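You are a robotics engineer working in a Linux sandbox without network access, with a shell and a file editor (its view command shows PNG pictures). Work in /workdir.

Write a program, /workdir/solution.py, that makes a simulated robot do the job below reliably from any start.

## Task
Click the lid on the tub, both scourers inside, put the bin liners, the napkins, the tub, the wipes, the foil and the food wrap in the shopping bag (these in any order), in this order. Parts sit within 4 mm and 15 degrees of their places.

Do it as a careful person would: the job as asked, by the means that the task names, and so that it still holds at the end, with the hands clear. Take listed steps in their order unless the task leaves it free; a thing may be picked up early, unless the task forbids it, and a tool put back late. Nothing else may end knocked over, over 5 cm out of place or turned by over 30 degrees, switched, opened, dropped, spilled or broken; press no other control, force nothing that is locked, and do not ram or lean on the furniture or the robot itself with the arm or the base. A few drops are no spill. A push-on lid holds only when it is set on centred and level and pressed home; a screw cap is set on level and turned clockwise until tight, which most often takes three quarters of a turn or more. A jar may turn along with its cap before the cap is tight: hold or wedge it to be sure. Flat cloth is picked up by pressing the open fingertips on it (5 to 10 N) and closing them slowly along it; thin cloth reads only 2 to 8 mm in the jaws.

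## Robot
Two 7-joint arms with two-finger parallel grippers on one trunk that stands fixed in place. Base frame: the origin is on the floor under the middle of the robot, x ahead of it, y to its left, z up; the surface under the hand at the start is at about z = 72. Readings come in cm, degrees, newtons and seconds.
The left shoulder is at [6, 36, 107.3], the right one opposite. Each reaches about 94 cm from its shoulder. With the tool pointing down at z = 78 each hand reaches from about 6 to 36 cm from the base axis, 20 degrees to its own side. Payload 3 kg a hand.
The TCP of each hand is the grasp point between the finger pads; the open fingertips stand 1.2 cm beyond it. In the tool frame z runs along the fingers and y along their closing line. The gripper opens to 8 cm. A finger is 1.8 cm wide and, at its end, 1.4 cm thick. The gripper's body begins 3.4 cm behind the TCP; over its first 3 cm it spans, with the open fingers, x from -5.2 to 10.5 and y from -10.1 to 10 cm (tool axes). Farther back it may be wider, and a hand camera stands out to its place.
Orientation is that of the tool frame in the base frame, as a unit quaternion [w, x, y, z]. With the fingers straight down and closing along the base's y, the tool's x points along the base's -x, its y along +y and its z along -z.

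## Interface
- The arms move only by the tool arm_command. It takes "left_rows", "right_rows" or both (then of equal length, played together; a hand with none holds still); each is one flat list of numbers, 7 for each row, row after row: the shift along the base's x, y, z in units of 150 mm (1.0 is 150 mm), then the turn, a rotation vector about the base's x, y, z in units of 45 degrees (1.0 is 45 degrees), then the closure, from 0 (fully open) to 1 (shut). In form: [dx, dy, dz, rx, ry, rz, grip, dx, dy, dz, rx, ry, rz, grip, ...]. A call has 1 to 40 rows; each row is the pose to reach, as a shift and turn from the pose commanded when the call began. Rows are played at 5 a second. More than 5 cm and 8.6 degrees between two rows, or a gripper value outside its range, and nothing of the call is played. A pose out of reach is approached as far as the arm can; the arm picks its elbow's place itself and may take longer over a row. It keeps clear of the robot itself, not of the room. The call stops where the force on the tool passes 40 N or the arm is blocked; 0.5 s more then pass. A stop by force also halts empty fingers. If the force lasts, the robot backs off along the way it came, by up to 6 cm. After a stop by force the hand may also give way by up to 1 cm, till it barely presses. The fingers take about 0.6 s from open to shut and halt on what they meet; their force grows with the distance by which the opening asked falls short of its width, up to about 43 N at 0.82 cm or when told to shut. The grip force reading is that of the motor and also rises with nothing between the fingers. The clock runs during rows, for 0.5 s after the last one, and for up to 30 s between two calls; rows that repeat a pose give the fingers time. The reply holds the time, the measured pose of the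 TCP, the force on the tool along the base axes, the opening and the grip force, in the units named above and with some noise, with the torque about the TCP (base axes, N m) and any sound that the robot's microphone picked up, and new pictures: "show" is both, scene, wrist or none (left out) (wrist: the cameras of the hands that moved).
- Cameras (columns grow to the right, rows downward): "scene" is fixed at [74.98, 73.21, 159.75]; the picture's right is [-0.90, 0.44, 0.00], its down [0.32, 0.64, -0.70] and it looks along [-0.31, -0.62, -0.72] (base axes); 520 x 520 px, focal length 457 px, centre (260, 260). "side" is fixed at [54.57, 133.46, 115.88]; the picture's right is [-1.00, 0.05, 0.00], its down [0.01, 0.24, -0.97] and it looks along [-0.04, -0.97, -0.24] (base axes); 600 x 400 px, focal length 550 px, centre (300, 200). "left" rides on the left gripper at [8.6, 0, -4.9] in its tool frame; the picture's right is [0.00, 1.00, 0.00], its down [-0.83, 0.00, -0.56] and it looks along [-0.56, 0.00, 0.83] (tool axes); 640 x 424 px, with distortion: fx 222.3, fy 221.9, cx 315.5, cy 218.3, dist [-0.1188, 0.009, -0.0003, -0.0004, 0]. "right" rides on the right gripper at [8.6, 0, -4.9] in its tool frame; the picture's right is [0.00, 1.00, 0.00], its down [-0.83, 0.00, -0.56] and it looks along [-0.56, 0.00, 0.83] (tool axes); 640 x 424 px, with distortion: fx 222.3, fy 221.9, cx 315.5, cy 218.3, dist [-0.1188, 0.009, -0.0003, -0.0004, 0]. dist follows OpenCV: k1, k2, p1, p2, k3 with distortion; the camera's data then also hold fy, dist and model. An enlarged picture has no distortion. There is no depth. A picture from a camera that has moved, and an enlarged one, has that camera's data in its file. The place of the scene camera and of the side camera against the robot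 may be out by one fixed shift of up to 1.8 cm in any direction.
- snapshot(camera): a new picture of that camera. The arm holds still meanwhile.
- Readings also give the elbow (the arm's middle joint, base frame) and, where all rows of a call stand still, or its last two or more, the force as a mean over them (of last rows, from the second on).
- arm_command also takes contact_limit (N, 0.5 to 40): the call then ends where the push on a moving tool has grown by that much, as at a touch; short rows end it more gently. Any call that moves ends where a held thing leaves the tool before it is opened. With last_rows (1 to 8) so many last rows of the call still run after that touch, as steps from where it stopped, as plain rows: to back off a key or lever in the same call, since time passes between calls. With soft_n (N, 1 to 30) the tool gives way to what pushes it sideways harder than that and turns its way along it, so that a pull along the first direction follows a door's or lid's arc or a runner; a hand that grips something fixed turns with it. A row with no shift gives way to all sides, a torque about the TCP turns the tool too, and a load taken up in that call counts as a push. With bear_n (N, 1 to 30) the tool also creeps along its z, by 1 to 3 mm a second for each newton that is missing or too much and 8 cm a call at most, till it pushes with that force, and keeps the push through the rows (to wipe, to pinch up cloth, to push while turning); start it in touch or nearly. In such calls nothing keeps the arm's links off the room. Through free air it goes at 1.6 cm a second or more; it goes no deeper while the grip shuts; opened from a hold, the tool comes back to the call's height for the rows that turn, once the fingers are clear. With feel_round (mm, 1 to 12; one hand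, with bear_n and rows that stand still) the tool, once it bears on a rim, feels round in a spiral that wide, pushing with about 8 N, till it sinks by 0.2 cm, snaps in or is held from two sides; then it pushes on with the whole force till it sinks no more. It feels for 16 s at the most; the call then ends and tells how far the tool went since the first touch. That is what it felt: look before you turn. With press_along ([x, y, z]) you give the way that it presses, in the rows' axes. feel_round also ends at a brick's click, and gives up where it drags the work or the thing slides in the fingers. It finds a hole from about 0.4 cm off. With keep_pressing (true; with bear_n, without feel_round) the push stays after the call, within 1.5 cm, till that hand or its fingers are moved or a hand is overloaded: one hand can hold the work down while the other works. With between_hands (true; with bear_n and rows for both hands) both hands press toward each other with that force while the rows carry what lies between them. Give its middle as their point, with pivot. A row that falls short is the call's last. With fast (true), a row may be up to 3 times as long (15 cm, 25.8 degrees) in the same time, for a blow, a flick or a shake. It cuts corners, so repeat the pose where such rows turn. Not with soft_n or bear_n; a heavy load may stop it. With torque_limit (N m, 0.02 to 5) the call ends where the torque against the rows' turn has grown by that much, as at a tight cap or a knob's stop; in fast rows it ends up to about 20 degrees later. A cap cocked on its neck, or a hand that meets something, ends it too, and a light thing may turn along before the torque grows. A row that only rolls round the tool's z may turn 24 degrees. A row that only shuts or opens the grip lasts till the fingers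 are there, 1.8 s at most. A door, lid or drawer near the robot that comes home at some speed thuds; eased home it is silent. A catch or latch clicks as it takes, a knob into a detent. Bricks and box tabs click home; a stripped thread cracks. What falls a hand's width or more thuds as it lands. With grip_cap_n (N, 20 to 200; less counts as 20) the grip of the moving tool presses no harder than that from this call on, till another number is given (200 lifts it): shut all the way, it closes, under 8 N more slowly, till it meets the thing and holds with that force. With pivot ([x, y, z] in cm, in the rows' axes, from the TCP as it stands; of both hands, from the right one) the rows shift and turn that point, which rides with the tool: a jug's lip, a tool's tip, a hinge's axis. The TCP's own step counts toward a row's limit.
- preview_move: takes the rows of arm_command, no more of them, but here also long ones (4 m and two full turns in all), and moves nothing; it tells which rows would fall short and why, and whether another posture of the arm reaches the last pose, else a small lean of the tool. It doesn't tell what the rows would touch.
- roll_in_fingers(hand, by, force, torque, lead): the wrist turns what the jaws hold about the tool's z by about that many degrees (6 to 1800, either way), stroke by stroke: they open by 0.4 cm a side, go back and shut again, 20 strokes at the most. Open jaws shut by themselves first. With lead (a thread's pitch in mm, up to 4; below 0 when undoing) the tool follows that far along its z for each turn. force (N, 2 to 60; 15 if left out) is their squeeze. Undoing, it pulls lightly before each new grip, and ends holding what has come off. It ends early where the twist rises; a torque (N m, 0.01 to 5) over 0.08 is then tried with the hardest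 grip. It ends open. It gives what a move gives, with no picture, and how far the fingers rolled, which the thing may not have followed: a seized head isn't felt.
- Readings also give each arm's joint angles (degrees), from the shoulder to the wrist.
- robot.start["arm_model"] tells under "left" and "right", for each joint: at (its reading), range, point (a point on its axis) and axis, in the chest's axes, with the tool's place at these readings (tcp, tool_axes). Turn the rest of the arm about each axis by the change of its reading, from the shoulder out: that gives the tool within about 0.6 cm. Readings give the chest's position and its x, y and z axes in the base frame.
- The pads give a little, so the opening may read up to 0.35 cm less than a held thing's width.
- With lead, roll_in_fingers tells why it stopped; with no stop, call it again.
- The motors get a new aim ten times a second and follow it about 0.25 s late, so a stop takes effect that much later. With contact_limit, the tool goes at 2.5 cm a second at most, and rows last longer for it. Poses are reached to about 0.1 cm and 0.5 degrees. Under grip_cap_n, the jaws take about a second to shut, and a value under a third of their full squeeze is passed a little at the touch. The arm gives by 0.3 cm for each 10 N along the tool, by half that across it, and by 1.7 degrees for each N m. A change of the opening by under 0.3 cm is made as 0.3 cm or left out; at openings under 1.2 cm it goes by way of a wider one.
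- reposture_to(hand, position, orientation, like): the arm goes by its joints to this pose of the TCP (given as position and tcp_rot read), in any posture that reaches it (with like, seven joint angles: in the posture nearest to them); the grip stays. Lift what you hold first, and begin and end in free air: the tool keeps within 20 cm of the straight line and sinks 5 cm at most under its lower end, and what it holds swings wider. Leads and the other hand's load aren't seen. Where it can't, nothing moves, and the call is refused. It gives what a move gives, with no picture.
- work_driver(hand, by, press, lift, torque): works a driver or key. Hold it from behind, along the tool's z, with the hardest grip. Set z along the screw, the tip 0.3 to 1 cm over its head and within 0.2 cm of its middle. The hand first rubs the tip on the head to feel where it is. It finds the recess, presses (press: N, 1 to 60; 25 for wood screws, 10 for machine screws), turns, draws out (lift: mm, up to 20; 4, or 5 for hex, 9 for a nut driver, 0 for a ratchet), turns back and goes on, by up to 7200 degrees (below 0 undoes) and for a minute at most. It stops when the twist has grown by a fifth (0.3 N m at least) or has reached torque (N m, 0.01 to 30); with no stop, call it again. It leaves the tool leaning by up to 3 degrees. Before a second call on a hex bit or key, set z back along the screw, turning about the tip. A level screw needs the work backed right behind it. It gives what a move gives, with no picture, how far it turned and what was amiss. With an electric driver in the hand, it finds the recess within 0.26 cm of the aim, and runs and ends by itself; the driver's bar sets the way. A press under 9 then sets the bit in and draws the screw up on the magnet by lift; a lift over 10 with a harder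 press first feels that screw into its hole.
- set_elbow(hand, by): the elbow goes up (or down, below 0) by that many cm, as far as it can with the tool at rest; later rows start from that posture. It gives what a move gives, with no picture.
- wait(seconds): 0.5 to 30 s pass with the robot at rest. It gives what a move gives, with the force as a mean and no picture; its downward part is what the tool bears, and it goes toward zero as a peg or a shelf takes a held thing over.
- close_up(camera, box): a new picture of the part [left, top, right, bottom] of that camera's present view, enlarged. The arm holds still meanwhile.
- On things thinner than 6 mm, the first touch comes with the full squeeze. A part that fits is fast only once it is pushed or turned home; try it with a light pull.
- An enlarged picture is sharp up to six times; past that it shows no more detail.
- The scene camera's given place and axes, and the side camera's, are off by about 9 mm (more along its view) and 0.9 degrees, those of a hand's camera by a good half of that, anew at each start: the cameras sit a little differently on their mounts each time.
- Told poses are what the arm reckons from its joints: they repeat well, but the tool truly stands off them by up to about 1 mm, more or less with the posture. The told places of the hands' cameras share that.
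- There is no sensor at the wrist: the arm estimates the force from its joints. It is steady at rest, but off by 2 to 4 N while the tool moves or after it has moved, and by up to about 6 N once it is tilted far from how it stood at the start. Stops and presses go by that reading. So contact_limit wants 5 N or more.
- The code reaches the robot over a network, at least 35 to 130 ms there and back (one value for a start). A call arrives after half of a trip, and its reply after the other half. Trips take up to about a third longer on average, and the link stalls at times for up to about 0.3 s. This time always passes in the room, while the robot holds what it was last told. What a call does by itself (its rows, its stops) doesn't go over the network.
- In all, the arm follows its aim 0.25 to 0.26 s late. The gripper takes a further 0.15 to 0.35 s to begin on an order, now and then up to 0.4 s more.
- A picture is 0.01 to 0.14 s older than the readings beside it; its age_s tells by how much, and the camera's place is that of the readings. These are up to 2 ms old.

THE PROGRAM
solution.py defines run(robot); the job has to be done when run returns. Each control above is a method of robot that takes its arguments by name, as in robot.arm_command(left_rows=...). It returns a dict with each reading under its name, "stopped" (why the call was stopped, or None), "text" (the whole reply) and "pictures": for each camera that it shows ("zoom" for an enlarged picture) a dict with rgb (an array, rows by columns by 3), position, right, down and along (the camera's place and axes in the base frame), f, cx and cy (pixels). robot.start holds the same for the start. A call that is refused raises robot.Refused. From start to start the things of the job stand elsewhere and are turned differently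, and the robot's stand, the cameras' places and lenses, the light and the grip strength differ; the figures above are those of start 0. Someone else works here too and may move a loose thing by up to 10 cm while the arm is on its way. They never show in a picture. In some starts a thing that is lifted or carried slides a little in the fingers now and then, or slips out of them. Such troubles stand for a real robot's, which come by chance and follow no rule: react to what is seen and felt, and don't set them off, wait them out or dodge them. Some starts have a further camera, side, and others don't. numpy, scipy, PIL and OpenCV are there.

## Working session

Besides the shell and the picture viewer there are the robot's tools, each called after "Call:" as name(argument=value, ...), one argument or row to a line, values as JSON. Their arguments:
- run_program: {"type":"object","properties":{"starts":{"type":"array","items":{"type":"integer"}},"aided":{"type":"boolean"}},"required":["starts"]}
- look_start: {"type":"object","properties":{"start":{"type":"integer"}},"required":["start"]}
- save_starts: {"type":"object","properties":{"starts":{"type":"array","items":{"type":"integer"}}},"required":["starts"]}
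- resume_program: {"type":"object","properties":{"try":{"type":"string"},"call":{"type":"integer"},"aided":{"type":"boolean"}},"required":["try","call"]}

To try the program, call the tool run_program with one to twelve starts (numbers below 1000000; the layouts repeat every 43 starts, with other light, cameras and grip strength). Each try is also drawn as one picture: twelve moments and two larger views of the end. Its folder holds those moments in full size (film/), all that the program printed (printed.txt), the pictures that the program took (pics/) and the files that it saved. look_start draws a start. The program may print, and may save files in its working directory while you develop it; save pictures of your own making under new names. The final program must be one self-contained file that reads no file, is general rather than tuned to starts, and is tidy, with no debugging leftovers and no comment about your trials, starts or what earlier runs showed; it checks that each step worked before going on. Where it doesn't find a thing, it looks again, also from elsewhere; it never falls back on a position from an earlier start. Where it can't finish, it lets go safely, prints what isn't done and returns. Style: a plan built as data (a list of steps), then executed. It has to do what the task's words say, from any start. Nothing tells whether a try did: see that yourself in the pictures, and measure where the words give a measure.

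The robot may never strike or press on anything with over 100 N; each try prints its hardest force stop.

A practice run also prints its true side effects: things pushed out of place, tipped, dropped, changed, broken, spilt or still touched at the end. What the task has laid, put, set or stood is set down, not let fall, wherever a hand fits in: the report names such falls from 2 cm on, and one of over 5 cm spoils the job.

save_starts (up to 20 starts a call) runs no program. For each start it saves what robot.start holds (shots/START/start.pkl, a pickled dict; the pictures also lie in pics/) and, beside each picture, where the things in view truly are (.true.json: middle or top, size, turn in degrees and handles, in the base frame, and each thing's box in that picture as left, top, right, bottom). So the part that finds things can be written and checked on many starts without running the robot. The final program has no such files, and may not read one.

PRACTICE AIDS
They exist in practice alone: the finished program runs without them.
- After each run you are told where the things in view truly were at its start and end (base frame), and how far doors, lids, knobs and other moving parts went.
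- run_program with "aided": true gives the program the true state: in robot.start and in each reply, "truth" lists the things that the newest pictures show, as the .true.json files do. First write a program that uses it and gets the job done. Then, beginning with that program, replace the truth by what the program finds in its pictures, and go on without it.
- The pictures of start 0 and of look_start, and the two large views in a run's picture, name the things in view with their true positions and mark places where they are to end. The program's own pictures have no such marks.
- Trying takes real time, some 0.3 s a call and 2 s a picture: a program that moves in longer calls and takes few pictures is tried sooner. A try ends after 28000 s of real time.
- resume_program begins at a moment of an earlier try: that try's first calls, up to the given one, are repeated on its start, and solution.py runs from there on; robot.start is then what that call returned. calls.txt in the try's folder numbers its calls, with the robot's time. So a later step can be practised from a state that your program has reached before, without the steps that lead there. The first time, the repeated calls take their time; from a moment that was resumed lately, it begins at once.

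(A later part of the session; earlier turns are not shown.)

```bash
cd /workdir; cat src/e_eyes.py
```

```text
# --------------------------------------------------------------------------- seeing

# Hue, its tolerance and the least saturation of each product colour.
COLOURS = {'blue': (219, 14, 0.3), 'pale blue': (222, 22, 0.09), 'amber': (46, 7, 0.35), 'yellow': (56, 9, 0.25),
           'lime': (92, 22, 0.25), 'green': (146, 22, 0.16), 'teal': (192, 16, 0.13)}
CAMERA_AXIS = unit(vec(-0.56, 0.0, 0.83))
STRONG_MATCH, GOOD_MATCH, POOR_MATCH = 0.78, 0.58, 0.4
SHAPE_SLACK = 0.3       # how far a real outline may stray from its model


def ramp(values, low, high):
    return np.clip((values - low) / (high - low), 0, 1)


def camera_roll(degrees):
    return Rotation.from_rotvec(degrees * CAMERA_AXIS, degrees=True).as_matrix()


class View:
    """One picture of a hand camera: its geometry, and maps of the cues that tell things apart.

    The mounting is how the camera sits off its told place: a shift in the tool's frame, and a roll.
    """

    def __init__(self, picture, pose, mounting=(0.0, 0.0, 0.0, 0.0)):
        self.pose = pose
        turn = pose.axes @ camera_roll(mounting[3]) @ pose.axes.T
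        self.eye = picture['position'] + pose.axes @ mounting[:3]
        self.axes = np.array([picture['right'], picture['down'], picture['along']]) @ turn.T
        self.lens = np.array([[picture['f'], 0, picture['cx']], [0, picture['fy'], picture['cy']], [0, 0, 1]])
        self.distortion = np.asarray(picture['dist'], float)
        rgb = cv2.GaussianBlur(picture['rgb'].astype(np.float32), (0, 0), 0.8) + 4
        sample = rgb[:2 * len(rgb) // 3:4, ::4].reshape(-1, 3)
        sample = sample[sample.sum(1) >= np.percentile(sample.sum(1), 40)]
        cast = np.median(sample / sample.mean(1, keepdims=True), axis=0)
        self.rgb = rgb / (cast * np.median(sample.mean(1)))
        self.hsv = cv2.cvtColor(self.rgb, cv2.COLOR_RGB2HSV)
        self.light = np.log(self.rgb.mean(2))
        self.cues = {'dark': -self.light, **dict.fromkeys(('light', 'edge', 'crease'), 3 * self.light)}

    def cue(self, name):
        if name not in self.cues:
            hue, saturation = self.hsv[..., 0], self.hsv[..., 1]
            if name == 'black':
                cue = ramp(-self.light, 0.5, 1.3) * (1 - ramp(saturation, 0.15, 0.3))
            elif name == 'steel':
                grain = np.abs(self.light - cv2.GaussianBlur(self.light, (0, 0), 2.0))
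                grain = cv2.morphologyEx(grain, cv2.MORPH_CLOSE, np.ones((3, 3)))
                cue = ramp(cv2.medianBlur(grain, 5), 0.02, 0.08) * (1 - ramp(saturation, 0.15, 0.3))
            else:
                middle, tolerance, least = COLOURS[name]
                off = np.abs(nearest_turn(hue - middle, 0))
                cue = (1 - ramp(off, 0.6 * tolerance, 1.4 * tolerance)) * ramp(saturation, 0.4 * least, 1.6 * least)
            self.cues[name] = cue.astype(np.float32)
        return self.cues[name]

    def project(self, points):
        ahead = (points - self.eye) @ self.axes.T
        flat = ahead[:, :2] / np.maximum(ahead[:, 2:], 0.1)
        spread = (flat ** 2).sum(1, keepdims=True)
        flat = flat * (1 + self.distortion[0] * spread + self.distortion[1] * spread ** 2)
        return flat * self.lens.diagonal()[:2] + self.lens[:2, 2]

    def on_level(self, pixels, z):
        """Where the rays through the pixels meet that height; far off for those that do not."""
        flat = cv2.undistortPoints(np.reshape(pixels, (-1, 1, 2)).astype(float), self.lens, self.distortion)[:, 0]
        rays = np.column_stack([flat, np.ones(len(flat))]) @ self.axes
        return self.eye + rays * (z - self.eye[2]) / np.minimum(rays[:, 2:], -0.01)

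    def in_frame(self, pixels):
        return ((pixels > 3) & (pixels < np.subtract(self.light.shape[::-1], 4))).all(1)

    def outline(self, corners, number):
        """Points along the outline of a convex shape as this camera sees it, and their tangents."""
        rays = corners - self.eye
        ahead = unit((rays / np.linalg.norm(rays, axis=1, keepdims=True)).mean(0))
        right = unit(np.cross(self.axes[1], ahead))
        flat = rays @ np.transpose([right, np.cross(ahead, right)]) / np.maximum(rays @ ahead, 0.01)[:, None]
        ring = corners[cv2.convexHull(flat.astype(np.float32), returnPoints=False)[:, 0]]
        sides = np.roll(ring, -1, axis=0) - ring
        lengths = np.linalg.norm(sides, axis=1)
        along = (np.arange(number) + 0.5) * lengths.sum() / number
        side = np.searchsorted(lengths.cumsum(), along)
        tangents = sides[side] / lengths[side, None]
        return ring[side] + tangents * (along - (lengths.cumsum() - lengths)[side])[:, None], tangents

    def steps(self, cue, pixels, normals, offsets):
        """How well the cue steps down going outwards, at half-pixel offsets along each normal."""
        def beside(by):
            probes = pixels[:, None] + (offsets + by)[:, None] * normals[:, None]
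            return cv2.remap(self.cue(cue), probes.astype(np.float32), None, cv2.INTER_LINEAR,
                             borderMode=cv2.BORDER_REPLICATE)

        step = beside(-1.5) - beside(1.5)
        if cue == 'crease':
            step = np.minimum(beside(-3.5), beside(3.5) + 0.1) - beside(0.0)
        step = np.abs(step) if cue == 'edge' else np.maximum(step, 0)
        return 1.3 * step / (step + 0.35)


@dataclass
class Match:
    values: np.ndarray = None
    score: float = 0.0      # how much of the outlines in sight the picture bears out
    weakest: float = 0.0    # the score of the part that fits worst
    seen: float = 0.0       # how much is in sight of the part that is most hidden
    solid: Solid = None

    @property
    def merit(self):
        return (self.score + self.weakest) / 2 * min(1.0, 0.55 + 0.55 * self.seen)

    @property
    def is_sure(self):
        return self.merit > GOOD_MATCH and self.solid.doubt < UNCHECKED

    def merged(self, known):
        """The place that the match and what was known give together, unless the thing has moved."""
        if known is None:
            return self.solid
        solid = replace(self.solid, yaw=nearest_turn(self.solid.yaw, known.yaw, 180))
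        shift, turn = known.centre - solid.centre, known.yaw - solid.yaw
        moved = np.linalg.norm(shift) + np.radians(abs(turn)) * abs(solid.size[0] - solid.size[1]) / 2
        if moved > 2 * (solid.doubt + known.doubt):
            return solid
        share = 1 / (1 + (known.doubt / solid.doubt) ** 4)
        return replace(solid, centre=solid.centre + share * shift, yaw=solid.yaw + share * turn,
                       doubt=min(solid.doubt, known.doubt))


@lru_cache(maxsize=None)
def lattice(dimensions):
    return np.array(sorted(product(range(-4, 5), repeat=dimensions), key=np.linalg.norm), float)


def match(view, parts, place, values, spans, in_sight, rounds=4):
    """Search ever more finely for the values that lay the parts' outlines on the picture.

    Each part is a cue and the corners of a convex shape; place(values) gives their turn and shift.
    """
    values, strides, found = np.array(values, float), np.array(spans, float) / 4, None
    start, trials = values, lattice(len(values))
    for _ in range(rounds):
        turn, shift = place(values)
        points, tangents = (np.vstack(rows) for rows in zip(*(view.outline(corners @ turn.T + shift, 60)
                                                              for _, corners in parts)))
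        pixels = view.project(points)
        shown = view.in_frame(pixels) & in_sight(points)
        if shown.mean() < 0.15:
            return Match(values)
        points, pixels, part = points[shown], pixels[shown], np.flatnonzero(shown) // 60
        normals = (view.project(points + 0.01 * tangents[shown]) - pixels) @ [[0, -1], [1, 0]]
        normals /= np.linalg.norm(normals, axis=1, keepdims=True) + 1e-9
        own = (points - shift) @ turn
        moves = np.array([5 * ((view.project(own @ moved.T + to) - pixels) * normals).sum(1)
                          for moved, to in map(place, values + np.diag(strides) / 5)])
        reach = int(min(8 * np.abs(moves).sum(0).max() + 2, 200))
        offsets = np.arange(-reach, reach + 1) / 2
        steps = np.vstack([view.steps(parts[i][0], pixels[part == i], normals[part == i], offsets)
                           for i in np.unique(part)])
        slack = max(1.5 * np.linalg.norm(moves, axis=0).mean(),
                    SHAPE_SLACK * view.lens[0, 0] / np.linalg.norm(points - view.eye, axis=1).mean())
        hill = -(np.arange(-int(2 * slack), int(2 * slack) + 1)[None] / (2 * slack)) ** 2
        steps = ndimage.grey_dilation(steps, structure=0.8 * hill, mode='nearest')
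        index = np.clip(np.rint(2 * trials @ moves).astype(int) + reach, 0, 2 * reach)
        support = steps[np.arange(len(steps)), index]
        tried = values + trials * strides
        best = (support.mean(1) - 0.01 * (((tried - start) / spans) ** 2).sum(1)).argmax()
        values, support = tried[best], support[best]
        scores = [support[part == i].mean() for i in np.unique(part) if (part == i).sum() >= 12]
        found = Match(values, support.mean(), min(scores, default=0.0), shown.reshape(-1, 60).mean(1).min())
        strides = strides / 2.6
    return found


def slab(length, width, heights, radius=0.0, shift=0.0):
    """Corners of a block with rounded upright edges."""
    arc = [radius * (heading(angle)[:2] - 1) + [length / 2, width / 2] for angle in (0, 30, 60, 90)]
    return np.unique([(shift + a * x, b * y, z) for x, y in arc for a in (1, -1) for b in (1, -1) for z in heights], axis=0)


def drum(start, end, radius):
    return np.array([(x, *(radius * heading(angle)[:2])) for x in (start, end) for angle in range(0, 360, 15)])


def ball(radius, height):
    return np.vstack([drum(z, z, np.sqrt(radius ** 2 - z ** 2))[::2, ::-1] for z in np.linspace(-height, height, 9) / 2])


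TUB = np.vstack([slab(10.6, 5.6, (-1.05, 0.45), 0.8), slab(10.1, 5.2, (1.05,), 0.8)])
SCOURER = [('steel', ball(2.25, 3.4)), ('edge', ball(1.9, 3.4))]
LINERS = np.vstack([drum(-4.2, 4.2, 2.2), drum(-3.9, 3.9, 2.5)])
NAPKINS = slab(10.7, 5.3, (-1.9, 1.9), 0.3)
# The outlines by which each thing is known, about its middle; the first is the one searched for.
LOOKS = {
    'tub': [('blue', TUB)],
    'lid': [('amber', slab(4.9, 2.2, (1.45,)))],
    'closed tub': [('amber', slab(4.9, 2.2, (2.2,))), ('pale blue', TUB - 1.15 * UP)],
    'first scourer': SCOURER,
    'second scourer': SCOURER,
    'bin liners': [('black', LINERS), ('edge', LINERS)],
    'napkins': [('teal', NAPKINS), ('edge', NAPKINS)],
    'wipes': [('lime', np.vstack([slab(12.5, 5.7, (0.0,)), slab(8.8, 5.0, (-1.4, 1.4))]))],
    'foil': [('green', slab(4.9, 4.0, (2.1,), shift=8.25)), ('edge', slab(21.4, 4.2, (2.1,)))],
    'food wrap': [('yellow', drum(3.0, 10.3, 2.1)), ('edge', drum(-10.3, 10.3, 2.1))],
}
BAG_LOOK = [('light', slab(19.9, 30.1, (-8.9,))), ('crease', slab(20.6, 30.8, (-8.9,)))]
HANDLE_LOOK = [('light', np.array([(-2.3 + 7.1 * x, 7.2 * y, 7.9 - 3.0 * x)
                                   for x, y, _ in map(heading, range(-90, 91, 15))]))]
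TABLE_LOOK = [('light', slab(*TABLE.size[:2], (0.0,)))]
PADS = [('dark', np.array(list(product((0.87,), side * vec(4.0, 4.9), (-0.5, 0.94))))) for side in (1, -1)]


def best_of(matches):
    return max(matches, key=lambda found: found.merit, default=Match())


class Sight:
    """What one picture shows of the world."""

    def __init__(self, view, world, opening, load):
        self.view, self.world = view, world
        self.hand = [Solid(vec(0, 0, -7.0), 0.0, vec(4.4, 20.4, 7.2))]
        self.hand += [Solid(vec(0, side * (opening / 2 + out), z), 0.0, vec(2.2, width, height))
                      for side in (1, -1) for out, width, z, height in ((0.7, 1.8, 0.1, 2.6), (1.8, 2.0, -2.3, 2.6))]
        self.held = [replace(load.grip.held(load.solid, view.pose), size=load.solid.size + 0.8)] if load else []

    def past_hand(self, points):
        pose = self.view.pose
        eye, points = ((part - pose.at) @ pose.axes for part in (self.view.eye, points))
        return ~np.any([box.hides(eye, points) for box in self.hand], axis=0)

    def past_bag(self, points):
        bag, eye = self.world.bag, self.view.eye
        if bag is None:
            return True
        at_rim = points + (eye - points) * ((bag.top - points[:, 2]) / (eye[2] - points[:, 2]))[:, None]
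        through_top = (np.abs(bag.inner(at_rim)[:, :2]) < bag.size[:2] / 2 - 0.7).all(1) & (eye[2] > bag.top)
        return np.where(bag.distance(points) < 0.2, through_top, ~bag.hides(eye, points, 0.3))

    def past_things(self, *ignored):
        """A test of which points nothing hides, but for the things named."""
        world = self.world
        solids = self.held + [solid for solid in world.others(*ignored) if solid.doubt < LOST]
        solids += [world.from_bag(solid) for name, solid in world.packed.items() if name not in ignored]

        def in_sight(points):
            shown = self.past_hand(points) & ('bag' in ignored or self.past_bag(points))
            for solid in solids:
                shown &= ~solid.hides(self.view.eye, points, -0.2)
            return shown
        return in_sight

    def fit(self, parts, solid, span, in_sight, rounds=4, turn=10.0, pivot=0.0):
        """Shift and turn a level solid, about a point along it, till its outlines match."""
        def place(values):
            return about(2, values[2]), vec(*values[:2], solid.centre[2]) - pivot * heading(values[2])

        found = match(self.view, parts, place, [*solid.outer([pivot, 0, 0])[:2], solid.yaw], (span, span, turn),
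                      in_sight, rounds)
        centre = place(found.values)[1]
        away = self.view.eye - centre
        doubt = (0.05 + 0.006 * (away @ away) / max(away[2], 1.0)) / max(found.seen, 0.1) ** 2
        found.solid = replace(solid, centre=centre, yaw=found.values[2], doubt=doubt)
        return found

    def best_fit(self, parts, guesses, span, in_sight, turn=10.0, pivot=0.0):
        rough = sorted((self.fit(parts, guess, span, in_sight, 1, turn, pivot) for guess in guesses),
                       key=lambda found: -found.merit)
        return best_of(self.fit(parts, found.solid, span / 2, in_sight, 4, turn, pivot) for found in rough[:4])

    def table(self):
        guesses = [TABLE.at(x, y, 0.0) for x in range(40, 91, 10) for y in range(-40, 41, 10)]
        return self.best_fit(TABLE_LOOK, guesses, 6.0, self.past_hand, turn=4.0)

    def bag(self):
        """Match the bag's floor, which shows from above the opening and keeps its shape."""
        known, eye, in_sight = self.world.bag, self.view.eye, self.past_things('bag')
        if eye[2] < TRAVEL_Z or known and (np.abs(known.inner(eye)[:2]) > known.size[:2] / 2 + 4).any():
            return Match()
        found = self.fit(BAG_LOOK, known, 1.5, in_sight, turn=3.0) if known else Match()
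        if found.merit < GOOD_MATCH:
            guesses = [BAG.at(*eye[:2] + (x, y), self.world.table.yaw + turn)
                       for x, y, turn in product(range(-12, 13, 4), range(-16, 17, 4), (0, 14, -14))]
            found = self.best_fit(BAG_LOOK, guesses, 2.6, in_sight, turn=8.0)
        if found.merit < GOOD_MATCH + 0.06:
            return Match()
        from_high = eye[2] > found.solid.top + 20 and found.seen > 0.85
        return replace(found, solid=replace(found.solid, doubt=0.3 if from_high else 0.9))

    def handle(self):
        """Match the bow of the near handle as it droops over the opening."""
        bag = self.world.bag
        return self.fit(HANDLE_LOOK, bag, 1.2, lambda points: bag.inner(points)[:, 0] > -0.8, 2, 4.0)

    def clear_view(self, name):
        return self.past_things(name, *['tub'] * (name in SCOURERS))

    def would_show(self, name, solid):
        """Whether the thing could not be missed, were it there."""
        eye, points = self.view.eye, solid.surface()
        shown = self.view.in_frame(self.view.project(points)) & self.clear_view(name)(points)
        for handle in self.world.handles():
            shown &= ~handle.hides(eye, points) | (handle.distance(eye) < 0)
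        away = eye - solid.centre
        return shown.mean() > 0.8 and away @ away < 65 * away[2]

    def track(self, name, solid, span=1.5):
        """Match the thing near where it should be."""
        flips = (0, 180) if LOOKS[name][0][1][:, 0].mean() > 1 else (0,)
        in_sight = self.clear_view(name)
        fits = [self.fit(LOOKS[name], replace(solid, yaw=solid.yaw + flip), span, in_sight) for flip in flips]
        if name == 'closed tub' and fits[0].merit < STRONG_MATCH:
            # A lid that is still loose may lie askew, so the tub and the lid's label are matched apart.
            label, tub = (self.fit([part], solid, span, in_sight) for part in LOOKS[name])
            fits.append(replace(tub, weakest=min(label.score, tub.score)))
        return best_of(fits)

    def search(self, name, bottom, is_possible):
        """Match the thing, lying at that height, wherever its colour shows."""
        cue, corners = LOOKS[name][0]
        pivot, kind, in_sight = corners[:, 0].mean(), KINDS[name], self.clear_view(name)
        mask = cv2.morphologyEx((self.view.cue(cue) > 0.5).astype(np.uint8), cv2.MORPH_OPEN, np.ones((3, 3)))
        pixels = 2 * np.argwhere(mask[::2, ::2])[:, ::-1]
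        if len(pixels) < 4:
            return Match()
        spots = self.view.on_level(pixels, bottom + kind.size[2] / 2 + corners[:, 2].mean())
        spots = spots[(self.world.table.distance(spots * [1, 1, 0] + TABLE_Z * UP) < 0.5) & in_sight(spots)]
        _, cell, counts = np.unique(spots[:, :2] // 3.0, axis=0, return_inverse=True, return_counts=True)
        yaws = (0,) if name in SCOURERS else range(0, 360 if pivot > 1 else 180, 20)
        shifts = (0.0, -2.8, 2.8) if name == 'bin liners' else (pivot,)
        guesses = []
        for index in np.argsort(-counts)[:24 if name in SCOURERS else 12]:
            middle = spots[cell.ravel() == index].mean(0)
            guesses += [kind.at(*(middle - shift * heading(yaw))[:2], yaw, bottom) for yaw, shift in product(yaws, shifts)]
        found = self.best_fit(LOOKS[name], filter(is_possible, guesses), 2.4, in_sight, 12.0, pivot)
        return found if found.solid and is_possible(found.solid) else Match()


class Eyes:
    """Keeps the world up to date from the hand cameras' pictures."""

    def __init__(self, robot, world, arms):
        self.robot, self.world, self.arms = robot, world, arms
        self.mountings = {hand: [] for hand in SHOULDERS}

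    def calibrate(self, hand, picture):
        """Find how the camera sits on its mount from where the open finger pads show."""
        view = View(picture, self.arms.pose[hand])

        def place(mounting):
            back, axes = camera_roll(-mounting[3]), view.pose.axes
            return axes @ back, view.pose.at + axes @ (CAMERA_AT - back @ (CAMERA_AT + mounting[:3]))

        found = best_of(match(view, PADS, place, (x, y, 0, 0), (0.7, 0.7, 1.3, 1.2), lambda points: True, 5)
                        for x, y in product((-0.8, 0, 0.8), repeat=2))
        if found.score > 0.72:
            self.mountings[hand].append(found.values)

    def observe(self, hand, load=None, picture=None):
        """Take a picture with that hand and learn from it; returns where the camera was."""
        world, opening = self.world, self.arms.width(hand)
        picture = picture or self.robot.snapshot(camera=hand)['pictures'][hand]
        if opening > MAX_OPENING - 0.1 and len(self.mountings[hand]) < 5:
            self.calibrate(hand, picture)
        view = View(picture, self.arms.pose[hand], np.median(self.mountings[hand] or [np.zeros(4)], axis=0))
        sight = Sight(view, world, opening, load)
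        if world.table is None:
            found = sight.table()
            world.table = found.solid if found.merit > GOOD_MATCH else None
        if world.table:
            self.update_bag(sight)
        if world.bag:
            names = [name for name in world.unbagged() if not (load and name == load.name)]
            for name in names:
                if name not in SCOURERS:
                    self.update_loose(sight, name)
            if 'closed tub' in names and not world.knows('closed tub'):
                self.check_for_bare_tub(sight)
            self.update_scourers(sight, [name for name in SCOURERS if not (load and name == load.name)])
            for name in list(world.packed):
                self.update_packed(sight, name)
        return view.eye

    def update_bag(self, sight):
        world, found = self.world, sight.bag()
        if found.is_sure:
            world.bag = found.merged(world.bag)
            if found.solid.doubt < 0.5 and not world.packed:
                world.handle_out = sight.handle().score < 0.7

    def has_room(self, name, solid):
        """Whether the thing could lie there; print can pass for a scourer, so they give way to all else."""
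        world, axis = self.world, solid.outer(np.outer((-0.5, 0, 0.5), (solid.size[0] - solid.size[1], 0, 0)))
        ignored = (name,) if name in SCOURERS else (name, *SCOURERS)
        others = [other for other in world.others(*ignored) if other.doubt < LOST] + [world.bag]
        return world.on_table(solid, -2.0) and all(other.distance(axis).min() > 0.8 for other in others)

    def search_table(self, sight, name):
        def is_on_tub(solid):
            return world.loose['tub'].distance(solid.centre) < 2.0 and all(
                world.pocket(end).distance(solid.centre) > 1.0 for end in world.seated.values())

        world = self.world
        found = sight.search(name, TABLE_Z, lambda solid: self.has_room(name, solid))
        if name in SCOURERS and world.knows('tub') and not world.knows(name) and not found.is_sure:
            found = sight.search(name, world.loose['tub'].top - 0.5, is_on_tub)
        return found

    def search_bag(self, sight, name):
        def is_inside(solid):
            return self.world.room_in_bag(solid.surface(50.0)) > -1.5

        if self.world.bag.distance(sight.view.eye * [1, 1, 0] + TABLE_Z * UP) > 2:
            return Match()
        layers = {round(solid.top) for solid in self.world.contents()} | {TABLE_Z + BAG_FLOOR}
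        return best_of(sight.search(name, bottom, is_inside) for bottom in layers)

    def update_loose(self, sight, name):
        world = self.world
        known = world.loose[name] if world.knows(name) else None
        found = sight.track(name, known) if known else Match()
        if found.merit < STRONG_MATCH and (not known or np.linalg.norm(sight.view.eye - known.centre) < 60):
            elsewhere = self.search_table(sight, name)
            if elsewhere.is_sure and elsewhere.merit > found.merit + 0.05 and (
                    not known or np.linalg.norm(elsewhere.solid.centre - known.centre) < 12):
                found = elsewhere
        if found.is_sure:
            world.loose[name] = found.merged(known)
        elif known and found.merit < POOR_MATCH and sight.would_show(name, known):
            world.loose[name] = replace(known, doubt=LOST)
        elif not known and name in SLOTS and name in world.loose:
            found = self.search_bag(sight, name)
            if found.is_sure:
                del world.loose[name]
                world.pack(name, found.solid)

    def check_for_bare_tub(self, sight):
        found = self.search_table(sight, 'tub')
        if found.is_sure and found.merit > STRONG_MATCH:
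            self.world.uncover()
            self.world.loose['tub'] = found.solid
            self.update_loose(sight, 'lid')

    def update_scourers(self, sight, names):
        """Note which pockets of the open tub are filled, and follow the scourers that are in none."""
        world = self.world
        for end in (1, -1) if world.knows('tub') else ():
            pocket = world.pocket(end)
            found = sight.track(SCOURERS[0], pocket, 1.2)
            doubt, off = found.solid.doubt, np.linalg.norm(found.solid.centre - pocket.centre)
            sitter = next((name for name in world.seated if world.seated[name] == end), None)
            missing = [name for name in names if name in world.loose
                       and (not world.knows(name) or pocket.distance(world.loose[name].centre) < 0)]
            if sitter and doubt < 0.25 and (found.merit < 0.47 or found.merit > 0.7 and off > 1.0):
                del world.seated[sitter]
                world.lose(sitter, pocket)
            elif missing and not sitter and doubt < 0.3 and found.merit > 0.5 and off < 0.4 + 2 * doubt:
                del world.loose[missing[0]]
                world.seated[missing[0]] = end
        for name in names:
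            if world.knows(name) and world.loose[name].bottom < TABLE_Z + 1 and not self.has_room(name, world.loose[name]):
                world.lose(name, world.loose[name])
            if name not in world.seated:
                self.update_loose(sight, name)

    def update_packed(self, sight, name):
        world = self.world
        known = world.from_bag(world.packed[name])
        found = sight.track(name, known, 2.0)
        if not found.is_sure and known.doubt >= UNCHECKED:
            found = self.search_bag(sight, name)
        if found.is_sure:
            world.pack(name, found.merged(known))
```

```bash
cd /workdir; cat src/f_job.py
```

```text
# --------------------------------------------------------------------------- the job

TRIES = 5
LID_LEAD = 0.35


@dataclass
class Load:
    """The thing in the working hand."""
    name: str
    solid: Solid
    grip: Grip


class Job:
    def __init__(self, robot):
        self.robot = robot
        self.world = World()
        self.arms = Arms(robot)
        self.planner = Planner(self.world, self.arms)
        self.eyes = Eyes(robot, self.world, self.arms)
        self.load = None

    # ---- getting about and finding things

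    def approach(self, choose):
        """Go to the way that choose(last choice) gives, looking and choosing anew until it holds."""
        arms, way, looked = self.arms, None, False
        for _ in range(8):
            way = choose(way)
            if way is None:
                return None
            hand, here = way.hand, arms.pose[way.hand]
            lookout = way.high if way.goal and way.goal.in_bag else way.hover
            if looked and hand == arms.working and here.is_near(lookout, 2.0, 10):
                arms.go(hand, lookout)
                arms.way = way
                return way
            if looked and hand == arms.working and here.is_near(way.high, 6.0, 20):
                arms.go(hand, way.high, lookout)
                arms.way = way
            elif (hand == arms.working and arms.way and lookout is way.hover
                  and self.planner.is_clear(hand, here, way.hover, self.load)):
                arms.go(hand, way.hover)
                arms.way = way
            else:
                arms.travel(hand, way.high)
                if not self.load:
                    arms.open(hand, MAX_OPENING)
            self.eyes.observe(hand, self.load)
            looked = True
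        raise Setback('the place keeps changing')

    def look_round(self, targets, height, is_enough, slant=0.45):
        """Look down at one point after another, each time from a new side, till it is enough."""
        cameras = []
        for target in targets:
            if is_enough():
                break
            self.arms.leave()
            view = self.planner.viewpoint(target, height, slant, cameras)
            if view:
                self.arms.travel(*view)
                cameras.append(self.eyes.observe(view[0]))
        return is_enough()

    def find(self, name):
        """Where the thing lies; one that has been lost is looked for, first where it was."""
        world = self.world
        if not world.knows(name) and not self.load:
            targets = [world.table.outer([x, y, 0]) for y, x in product((32, -32, 48, -48, 0), (-14, 14))]
            if name in world.loose:
                last = world.loose[name].centre * [1, 1, 0] + TABLE_Z * UP
                targets = [last] * 3 + sorted(targets, key=lambda target: np.linalg.norm(target - last))
            self.look_round(targets, 38, lambda: world.knows(name) or name not in world.unbagged())
        if not world.knows(name):
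            raise Setback(f'the {name} is not to be seen on the table')
        return world.loose[name]

    def look_into_bag(self, is_enough):
        return self.look_round([self.world.bag.centre] * 3, 45, is_enough, slant=0.15)

    # ---- taking and setting down

    def take(self, name, goals, limit=np.inf):
        """Take the thing in a grip that also serves one of the goals(); False if there is none."""
        def choose(last):
            self.find(name)
            return self.planner.transfer(name, goals(), limit, last)

        way = self.approach(choose)
        if way is None:
            return False
        self.descend(way, name)
        if not self.arms.clasp(way.hand, KINDS[name]):
            raise Setback(f'the fingers missed the {name}', name)
        solid = self.world.loose.pop(name)
        self.load = Load(name, solid, way.grip.carrying(solid))
        self.arms.play(way.hand, [way.end.raised(0.7), way.end.towards(way.near, 0.55), way.near])
        self.check_load()
        self.arms.go(way.hand, way.hover, step=2.0)
        return True

    def descend(self, way, name):
        """Lower the open fingers round the thing."""
        self.arms.open(way.hand, way.opening)
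        self.arms.go(way.hand, way.near, step=2.5)
        if self.arms.feel(way.hand, way.end) > 0.35:
            raise Setback(f'the fingers met something over the {name}', name)

    def check_load(self):
        if not self.arms.holds(self.arms.working):
            raise Setback(f'the {self.load.name} slipped out')
        if self.load.name == 'closed tub' and not self.is_latched():
            raise Setback('the lid came off')

    def bring(self, goals):
        """Carry the load to just over one of the goals(); returns the way, or None."""
        hand = self.arms.working

        def choose(_):
            self.check_load()
            return self.planner.placement(self.load.name, hand, self.load.grip, goals())

        way = self.approach(choose)
        if way:
            self.arms.go(hand, way.hover, way.near, way.end.shifted(1.5 * UP), step=2.5)
            self.check_load()
        return way

    def release(self, way, below):
        """Lower the load till it touches or is that far below its place, let go and draw back."""
        self.arms.feel(way.hand, way.end.shifted(-below * UP), step=0.25)
        self.arms.open(way.hand, way.opening)
        self.load = None
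        self.arms.go(way.hand, way.near, step=1.5)
        self.arms.go(way.hand, way.hover, step=2.5)

    def set_down(self, goals):
        """Set the load down at one of the goals(); False if the hand can reach none."""
        name = self.load.name
        way = self.bring(goals)
        if way is None:
            return False
        there = replace(way.goal.solid, doubt=UNCHECKED)
        if way.goal.in_bag:
            self.world.pack(name, there)
        else:
            self.world.loose[name] = there
        self.release(way, -0.1 if KINDS[name].tilt else 0.6 if way.goal.in_bag else 0.1)
        if way.goal.in_bag:
            self.arms.leave()
        self.eyes.observe(way.hand)
        return True

    def put_aside(self):
        load = self.load
        here = load.grip.held(load.solid, self.arms.pose[self.arms.working])
        spots = self.planner.free_spots(load.name, here, tuple(SHOULDERS))
        if not self.set_down(lambda: spots):
            raise Setback(f'there is no free place for the {load.name}')

    def make_handy(self, name, hands):
        """Move the thing to where one of the hands has free access: carry it, or else push it."""
        spots = self.planner.free_spots(name, self.find(name), hands)
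        plan = None if self.take(name, lambda: spots, limit=12.0) else self.planner.shove(name)
        if plan is None:
            if not self.load and not self.take(name, lambda: spots):
                raise Setback(f'no hand can get at the {name}', name)
            if not self.set_down(lambda: spots):
                self.put_aside()
            return
        way, push = plan
        self.arms.travel(way.hand, way.high)
        self.arms.open(way.hand, way.opening)
        self.arms.way = way
        self.arms.go(way.hand, way.hover, way.near, step=2.5)
        if self.arms.feel(way.hand, way.end) < 0.8:
            self.arms.feel(way.hand, way.end.shifted(push), step=0.5, force=10)
            self.world.loose[name] = replace(self.world.loose[name].shifted(push), doubt=UNCHECKED)
            self.arms.go(way.hand, self.arms.pose[way.hand].shifted(6 * UP - 0.5 * unit(push)), step=2.0)
            self.arms.way = None
        self.arms.leave()
        self.eyes.observe(way.hand)

    def fetch(self, name, goals):
        """Get the thing into a hand that can take it to one of the goals()."""
        for _ in range(4):
            if self.take(name, goals, limit=7.0):
                return
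            grip = Grip(0.0, self.find(name).size[2] / 2 - KINDS[name].depth, 0.0)
            able = [hand for hand in SHOULDERS
                    if next(self.planner.ways_to_put(name, hand, grip, goals()), None)] or list(SHOULDERS)
            if any(self.planner.is_handy(name, self.find(name), hand) for hand in able):
                break
            self.make_handy(name, able)
        if not self.take(name, goals):
            raise Setback(f'no hand can take the {name} to its place', name)

    def bring_to_tub(self, name, goals):
        """Get the tub into the open, and the thing to just over one of the goals() on it."""
        for _ in range(4):
            tub = self.find('tub')
            if not any(self.planner.is_handy('tub', tub, hand) for hand in SHOULDERS):
                self.make_handy('tub', tuple(SHOULDERS))
        self.fetch(name, goals)
        way = self.bring(goals)
        if way is None:
            raise Setback('the tub is out of reach')
        return way

    # ---- the steps of the plan

    def survey(self):
        world = self.world
        for hand in SHOULDERS:
            self.eyes.observe(hand, picture=None if self.arms.working else self.robot.start['pictures'][hand])
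        if not self.look_round([vec(50, y, TABLE_Z) for y in (0, 25, -25)], 50, lambda: world.table):
            raise Setback('the table is not to be seen')
        targets = [world.table.outer([x, y, 0]) for x, y in product((-9, 9), (0, 20, -20, 40, -40))]
        if not self.look_round(targets, 45, lambda: world.bag, slant=0.15):
            raise Setback('the bag is not to be seen')
        self.look_into_bag(lambda: world.bag.doubt < 0.5)
        for side in (-1, 1):
            self.look_round([world.table.outer([0, 33 * side, 0])], 45, lambda: False)
        for name in world.unbagged():
            self.find(name)

    def is_surveyed(self):
        world = self.world
        return world.bag and all(name in world.loose for name in world.unbagged())

    def seat_scourer(self, _):
        def pockets():
            self.find('tub')
            return [Goal(world.pocket(end).shifted(0.5 * UP), beside=('tub',))
                    for end in (1, -1) if end not in world.seated.values()]

        world = self.world
        name = next(name for name in SCOURERS if name not in world.seated)
        way = self.bring_to_tub(name, pockets)
        world.lose(name, way.goal.solid)
        self.release(way, 0.0)
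        self.eyes.observe(way.hand)
        self.look_round([world.loose['tub'].centre] * 3, 26, lambda: name in world.seated or world.knows(name))

    def are_seated(self, number):
        return len(self.world.seated) >= number

    def set_lid_on(self):
        """Lay the lid on the tub, a little off along it so that a known end sinks over the neck."""
        def seat():
            tub = self.find('tub')
            if not self.are_seated(len(SCOURERS)):
                raise Setback('a scourer is not in its pocket')
            return [Goal(KINDS['lid'].at(*tub.outer([LID_LEAD, 0, 0])[:2], tub.yaw, tub.top), beside=('tub',))]

        way = self.bring_to_tub('lid', seat)
        self.world.cover()
        self.arms.sounds.clear()
        self.release(way, -0.08)
        self.eyes.observe(way.hand)

    def is_covered(self):
        return self.world.covered

    def over_tub(self, depth):
        """Bring a hand upright over the covered tub; returns its way down to that depth."""
        way = self.approach(lambda _: self.planner.first_followable(
            self.planner.ways_straight_down('closed tub', self.find('closed tub'), SHOULDERS, depth)))
        if way is None:
            raise Setback('the tub is out of reach')
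        return way

    def click_lid(self):
        """Work the loose lid home from either end; one that will not go is taken off again."""
        for direction in (-1, 1):
            way = self.over_tub(2.3)
            self.slide_lid(way, direction)
            self.press_lid(way)
            if self.is_latched():
                self.eyes.observe(way.hand)
                return
        way = self.over_tub(0.5)
        self.descend(way, 'closed tub')
        self.arms.clasp(way.hand, KINDS['lid'])
        self.hold_bare_lid()
        self.arms.go(way.hand, way.near, way.hover, step=2.0)
        raise Setback('the lid does not click')

    def slide_lid(self, way, direction):
        """Centre the lid on the tub between the jaws, then slide it till it drags the tub along."""
        arms, hand, kind, tub = self.arms, way.hand, KINDS['closed tub'], self.world.loose['closed tub']
        self.descend(way, 'closed tub')
        arms.clasp(hand, kind)
        arms.open(hand, 6.3)
        upper = way.end.shifted(1.6 * UP)
        arms.go(hand, upper, step=1.0)
        arms.clasp(hand, kind)
        slide = direction * 0.9 * heading(tub.yaw)
        arms.go(hand, upper.shifted(slide + 0.05 * UP), step=0.25)
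        arms.open(hand, 6.6)
        self.world.loose['closed tub'] = replace(tub.shifted(slide), doubt=UNCHECKED)

    def press_lid(self, way):
        arms, hand, tub = self.arms, way.hand, self.world.loose['closed tub']
        top = replace(way.end, at=tub.outer([0, 0, tub.size[2] / 2 + FINGERTIP]))
        arms.go(hand, top.shifted(1.5 * UP), step=1.5)
        arms.open(hand, 3.0)
        arms.go(hand, top.shifted(0.6 * UP), step=0.5)
        for force in (24, 36):
            if not self.is_latched():
                arms.feel(hand, top.shifted(-1.5 * UP), step=0.12, force=force)
                arms.go(hand, top.shifted(0.9 * UP), step=0.5)
        arms.go(hand, way.hover, step=2.5)
        arms.open(hand, MAX_OPENING)

    def hold_bare_lid(self):
        """Note that the hand has the lid without the tub."""
        self.world.uncover()
        lid = self.world.loose.pop('lid')
        self.load = Load('lid', lid, Grip(0.0, lid.size[2] / 2 - KINDS['lid'].depth, 0.0))

    def is_latched(self):
        return self.world.covered and self.arms.sounds[-1:] == ['snap']

    def fold_handle_out(self):
        def check_bag():
            world.bag = replace(world.bag, doubt=UNCHECKED)
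            self.look_into_bag(lambda: world.bag.doubt < 0.5)

        world, arms = self.world, self.arms
        check_bag()
        if world.handle_out:
            return
        plan = self.planner.handle_arc()
        if plan is None:
            raise Setback('no hand reaches the handle')
        hand, (above, pinch, *arc, clear) = plan
        arms.travel(hand, above)
        arms.open(hand, 5.6)
        arms.go(hand, pinch, step=2.5)
        arms.shut(hand)
        arms.play(hand, [pose for a, b in zip([pinch] + arc, arc) for pose in between(a, b, 2.0, 7.0)])
        arms.open(hand, MAX_OPENING)
        arms.go(hand, clear, step=2.5)
        check_bag()

    def is_handle_out(self):
        return self.world.handle_out

    def put_in_bag(self, name):
        def places():
            return self.planner.bag_goals(name) or self.planner.bag_goals(name, anywhere=True)

        self.fetch(name, places)
        if not self.set_down(places) and not self.set_down(lambda: self.planner.bag_goals(name, anywhere=True)):
            raise Setback(f'there is no room for the {name} in the bag')
        if not self.look_into_bag(lambda: self.world.packed[name].doubt < UNCHECKED):
            print(f'Set down in the bag, but not to be made out there: the {name}')

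    def is_bagged(self, name):
        return name in self.world.packed

    # ---- carrying the plan out

    def recover(self):
        """After a setback: hold nothing, stand clear and see what has happened."""
        arms, world, hand, load = self.arms, self.world, self.arms.working, self.load
        if hand is None:
            return
        if load and (not arms.holds(hand) or load.name == 'closed tub' and not self.is_latched()):
            world.lose(load.name, load.grip.held(load.solid, arms.pose[hand]))
            self.load = None
            if arms.holds(hand):
                self.hold_bare_lid()
        if self.load:
            self.put_aside()
        arms.open(hand, max(arms.width(hand), arms.way.opening) if arms.way else MAX_OPENING)
        arms.leave()
        arms.open(hand, MAX_OPENING)
        self.eyes.observe(hand)

    def withdraw(self):
        self.arms.leave()
        if self.arms.working:
            self.arms.go(self.arms.working, PARKED[self.arms.working])

    def attempt(self, action, *arguments):
        """Whether the action ran through without a setback."""
        try:
            action(self, *arguments)
            return True
        except (Setback, self.robot.Refused) as setback:
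            print(f'Setback: {setback}')
            suspect = getattr(setback, 'suspect', None)
            if suspect in self.world.loose:
                self.world.lose(suspect, self.world.loose[suspect])
            return False

    def carry_out(self, plan):
        """Work on the first step that is not done till none is left; returns those not done."""
        def undone():
            return [step for step in plan if not step.is_done(self, *step.arguments)]

        tries = Counter()
        while True:
            step = next((step for step in undone() if step.vital or tries[step] < TRIES), None)
            if step is None or tries[step] == TRIES:
                return undone()
            tries[step] += 1
            if not self.attempt(step.action, *step.arguments):
                if not any(self.attempt(Job.recover) for _ in range(TRIES)):
                    return undone()


@dataclass(frozen=True)
class Step:
    title: str
    action: object
    is_done: object
    arguments: tuple = ()
    vital: bool = True      # whether the later steps have to wait for it


PLAN = [
    Step('find the things', Job.survey, Job.is_surveyed),
    Step('seat the first scourer', Job.seat_scourer, Job.are_seated, (1,)),
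    Step('seat the second scourer', Job.seat_scourer, Job.are_seated, (2,)),
    Step('set the lid on the tub', Job.set_lid_on, Job.is_covered),
    Step('click the lid home', Job.click_lid, Job.is_latched),
    Step('fold the handle out of the way', Job.fold_handle_out, Job.is_handle_out, vital=False),
    *(Step(f'bag the {name}', Job.put_in_bag, Job.is_bagged, (name,), vital=False) for name in SLOTS),
]


def run(robot):
    job = Job(robot)
    undone = job.carry_out(PLAN)
    job.attempt(Job.withdraw)
    print('Not done: ' + '; '.join(step.title for step in undone) if undone else 'Done.')
```

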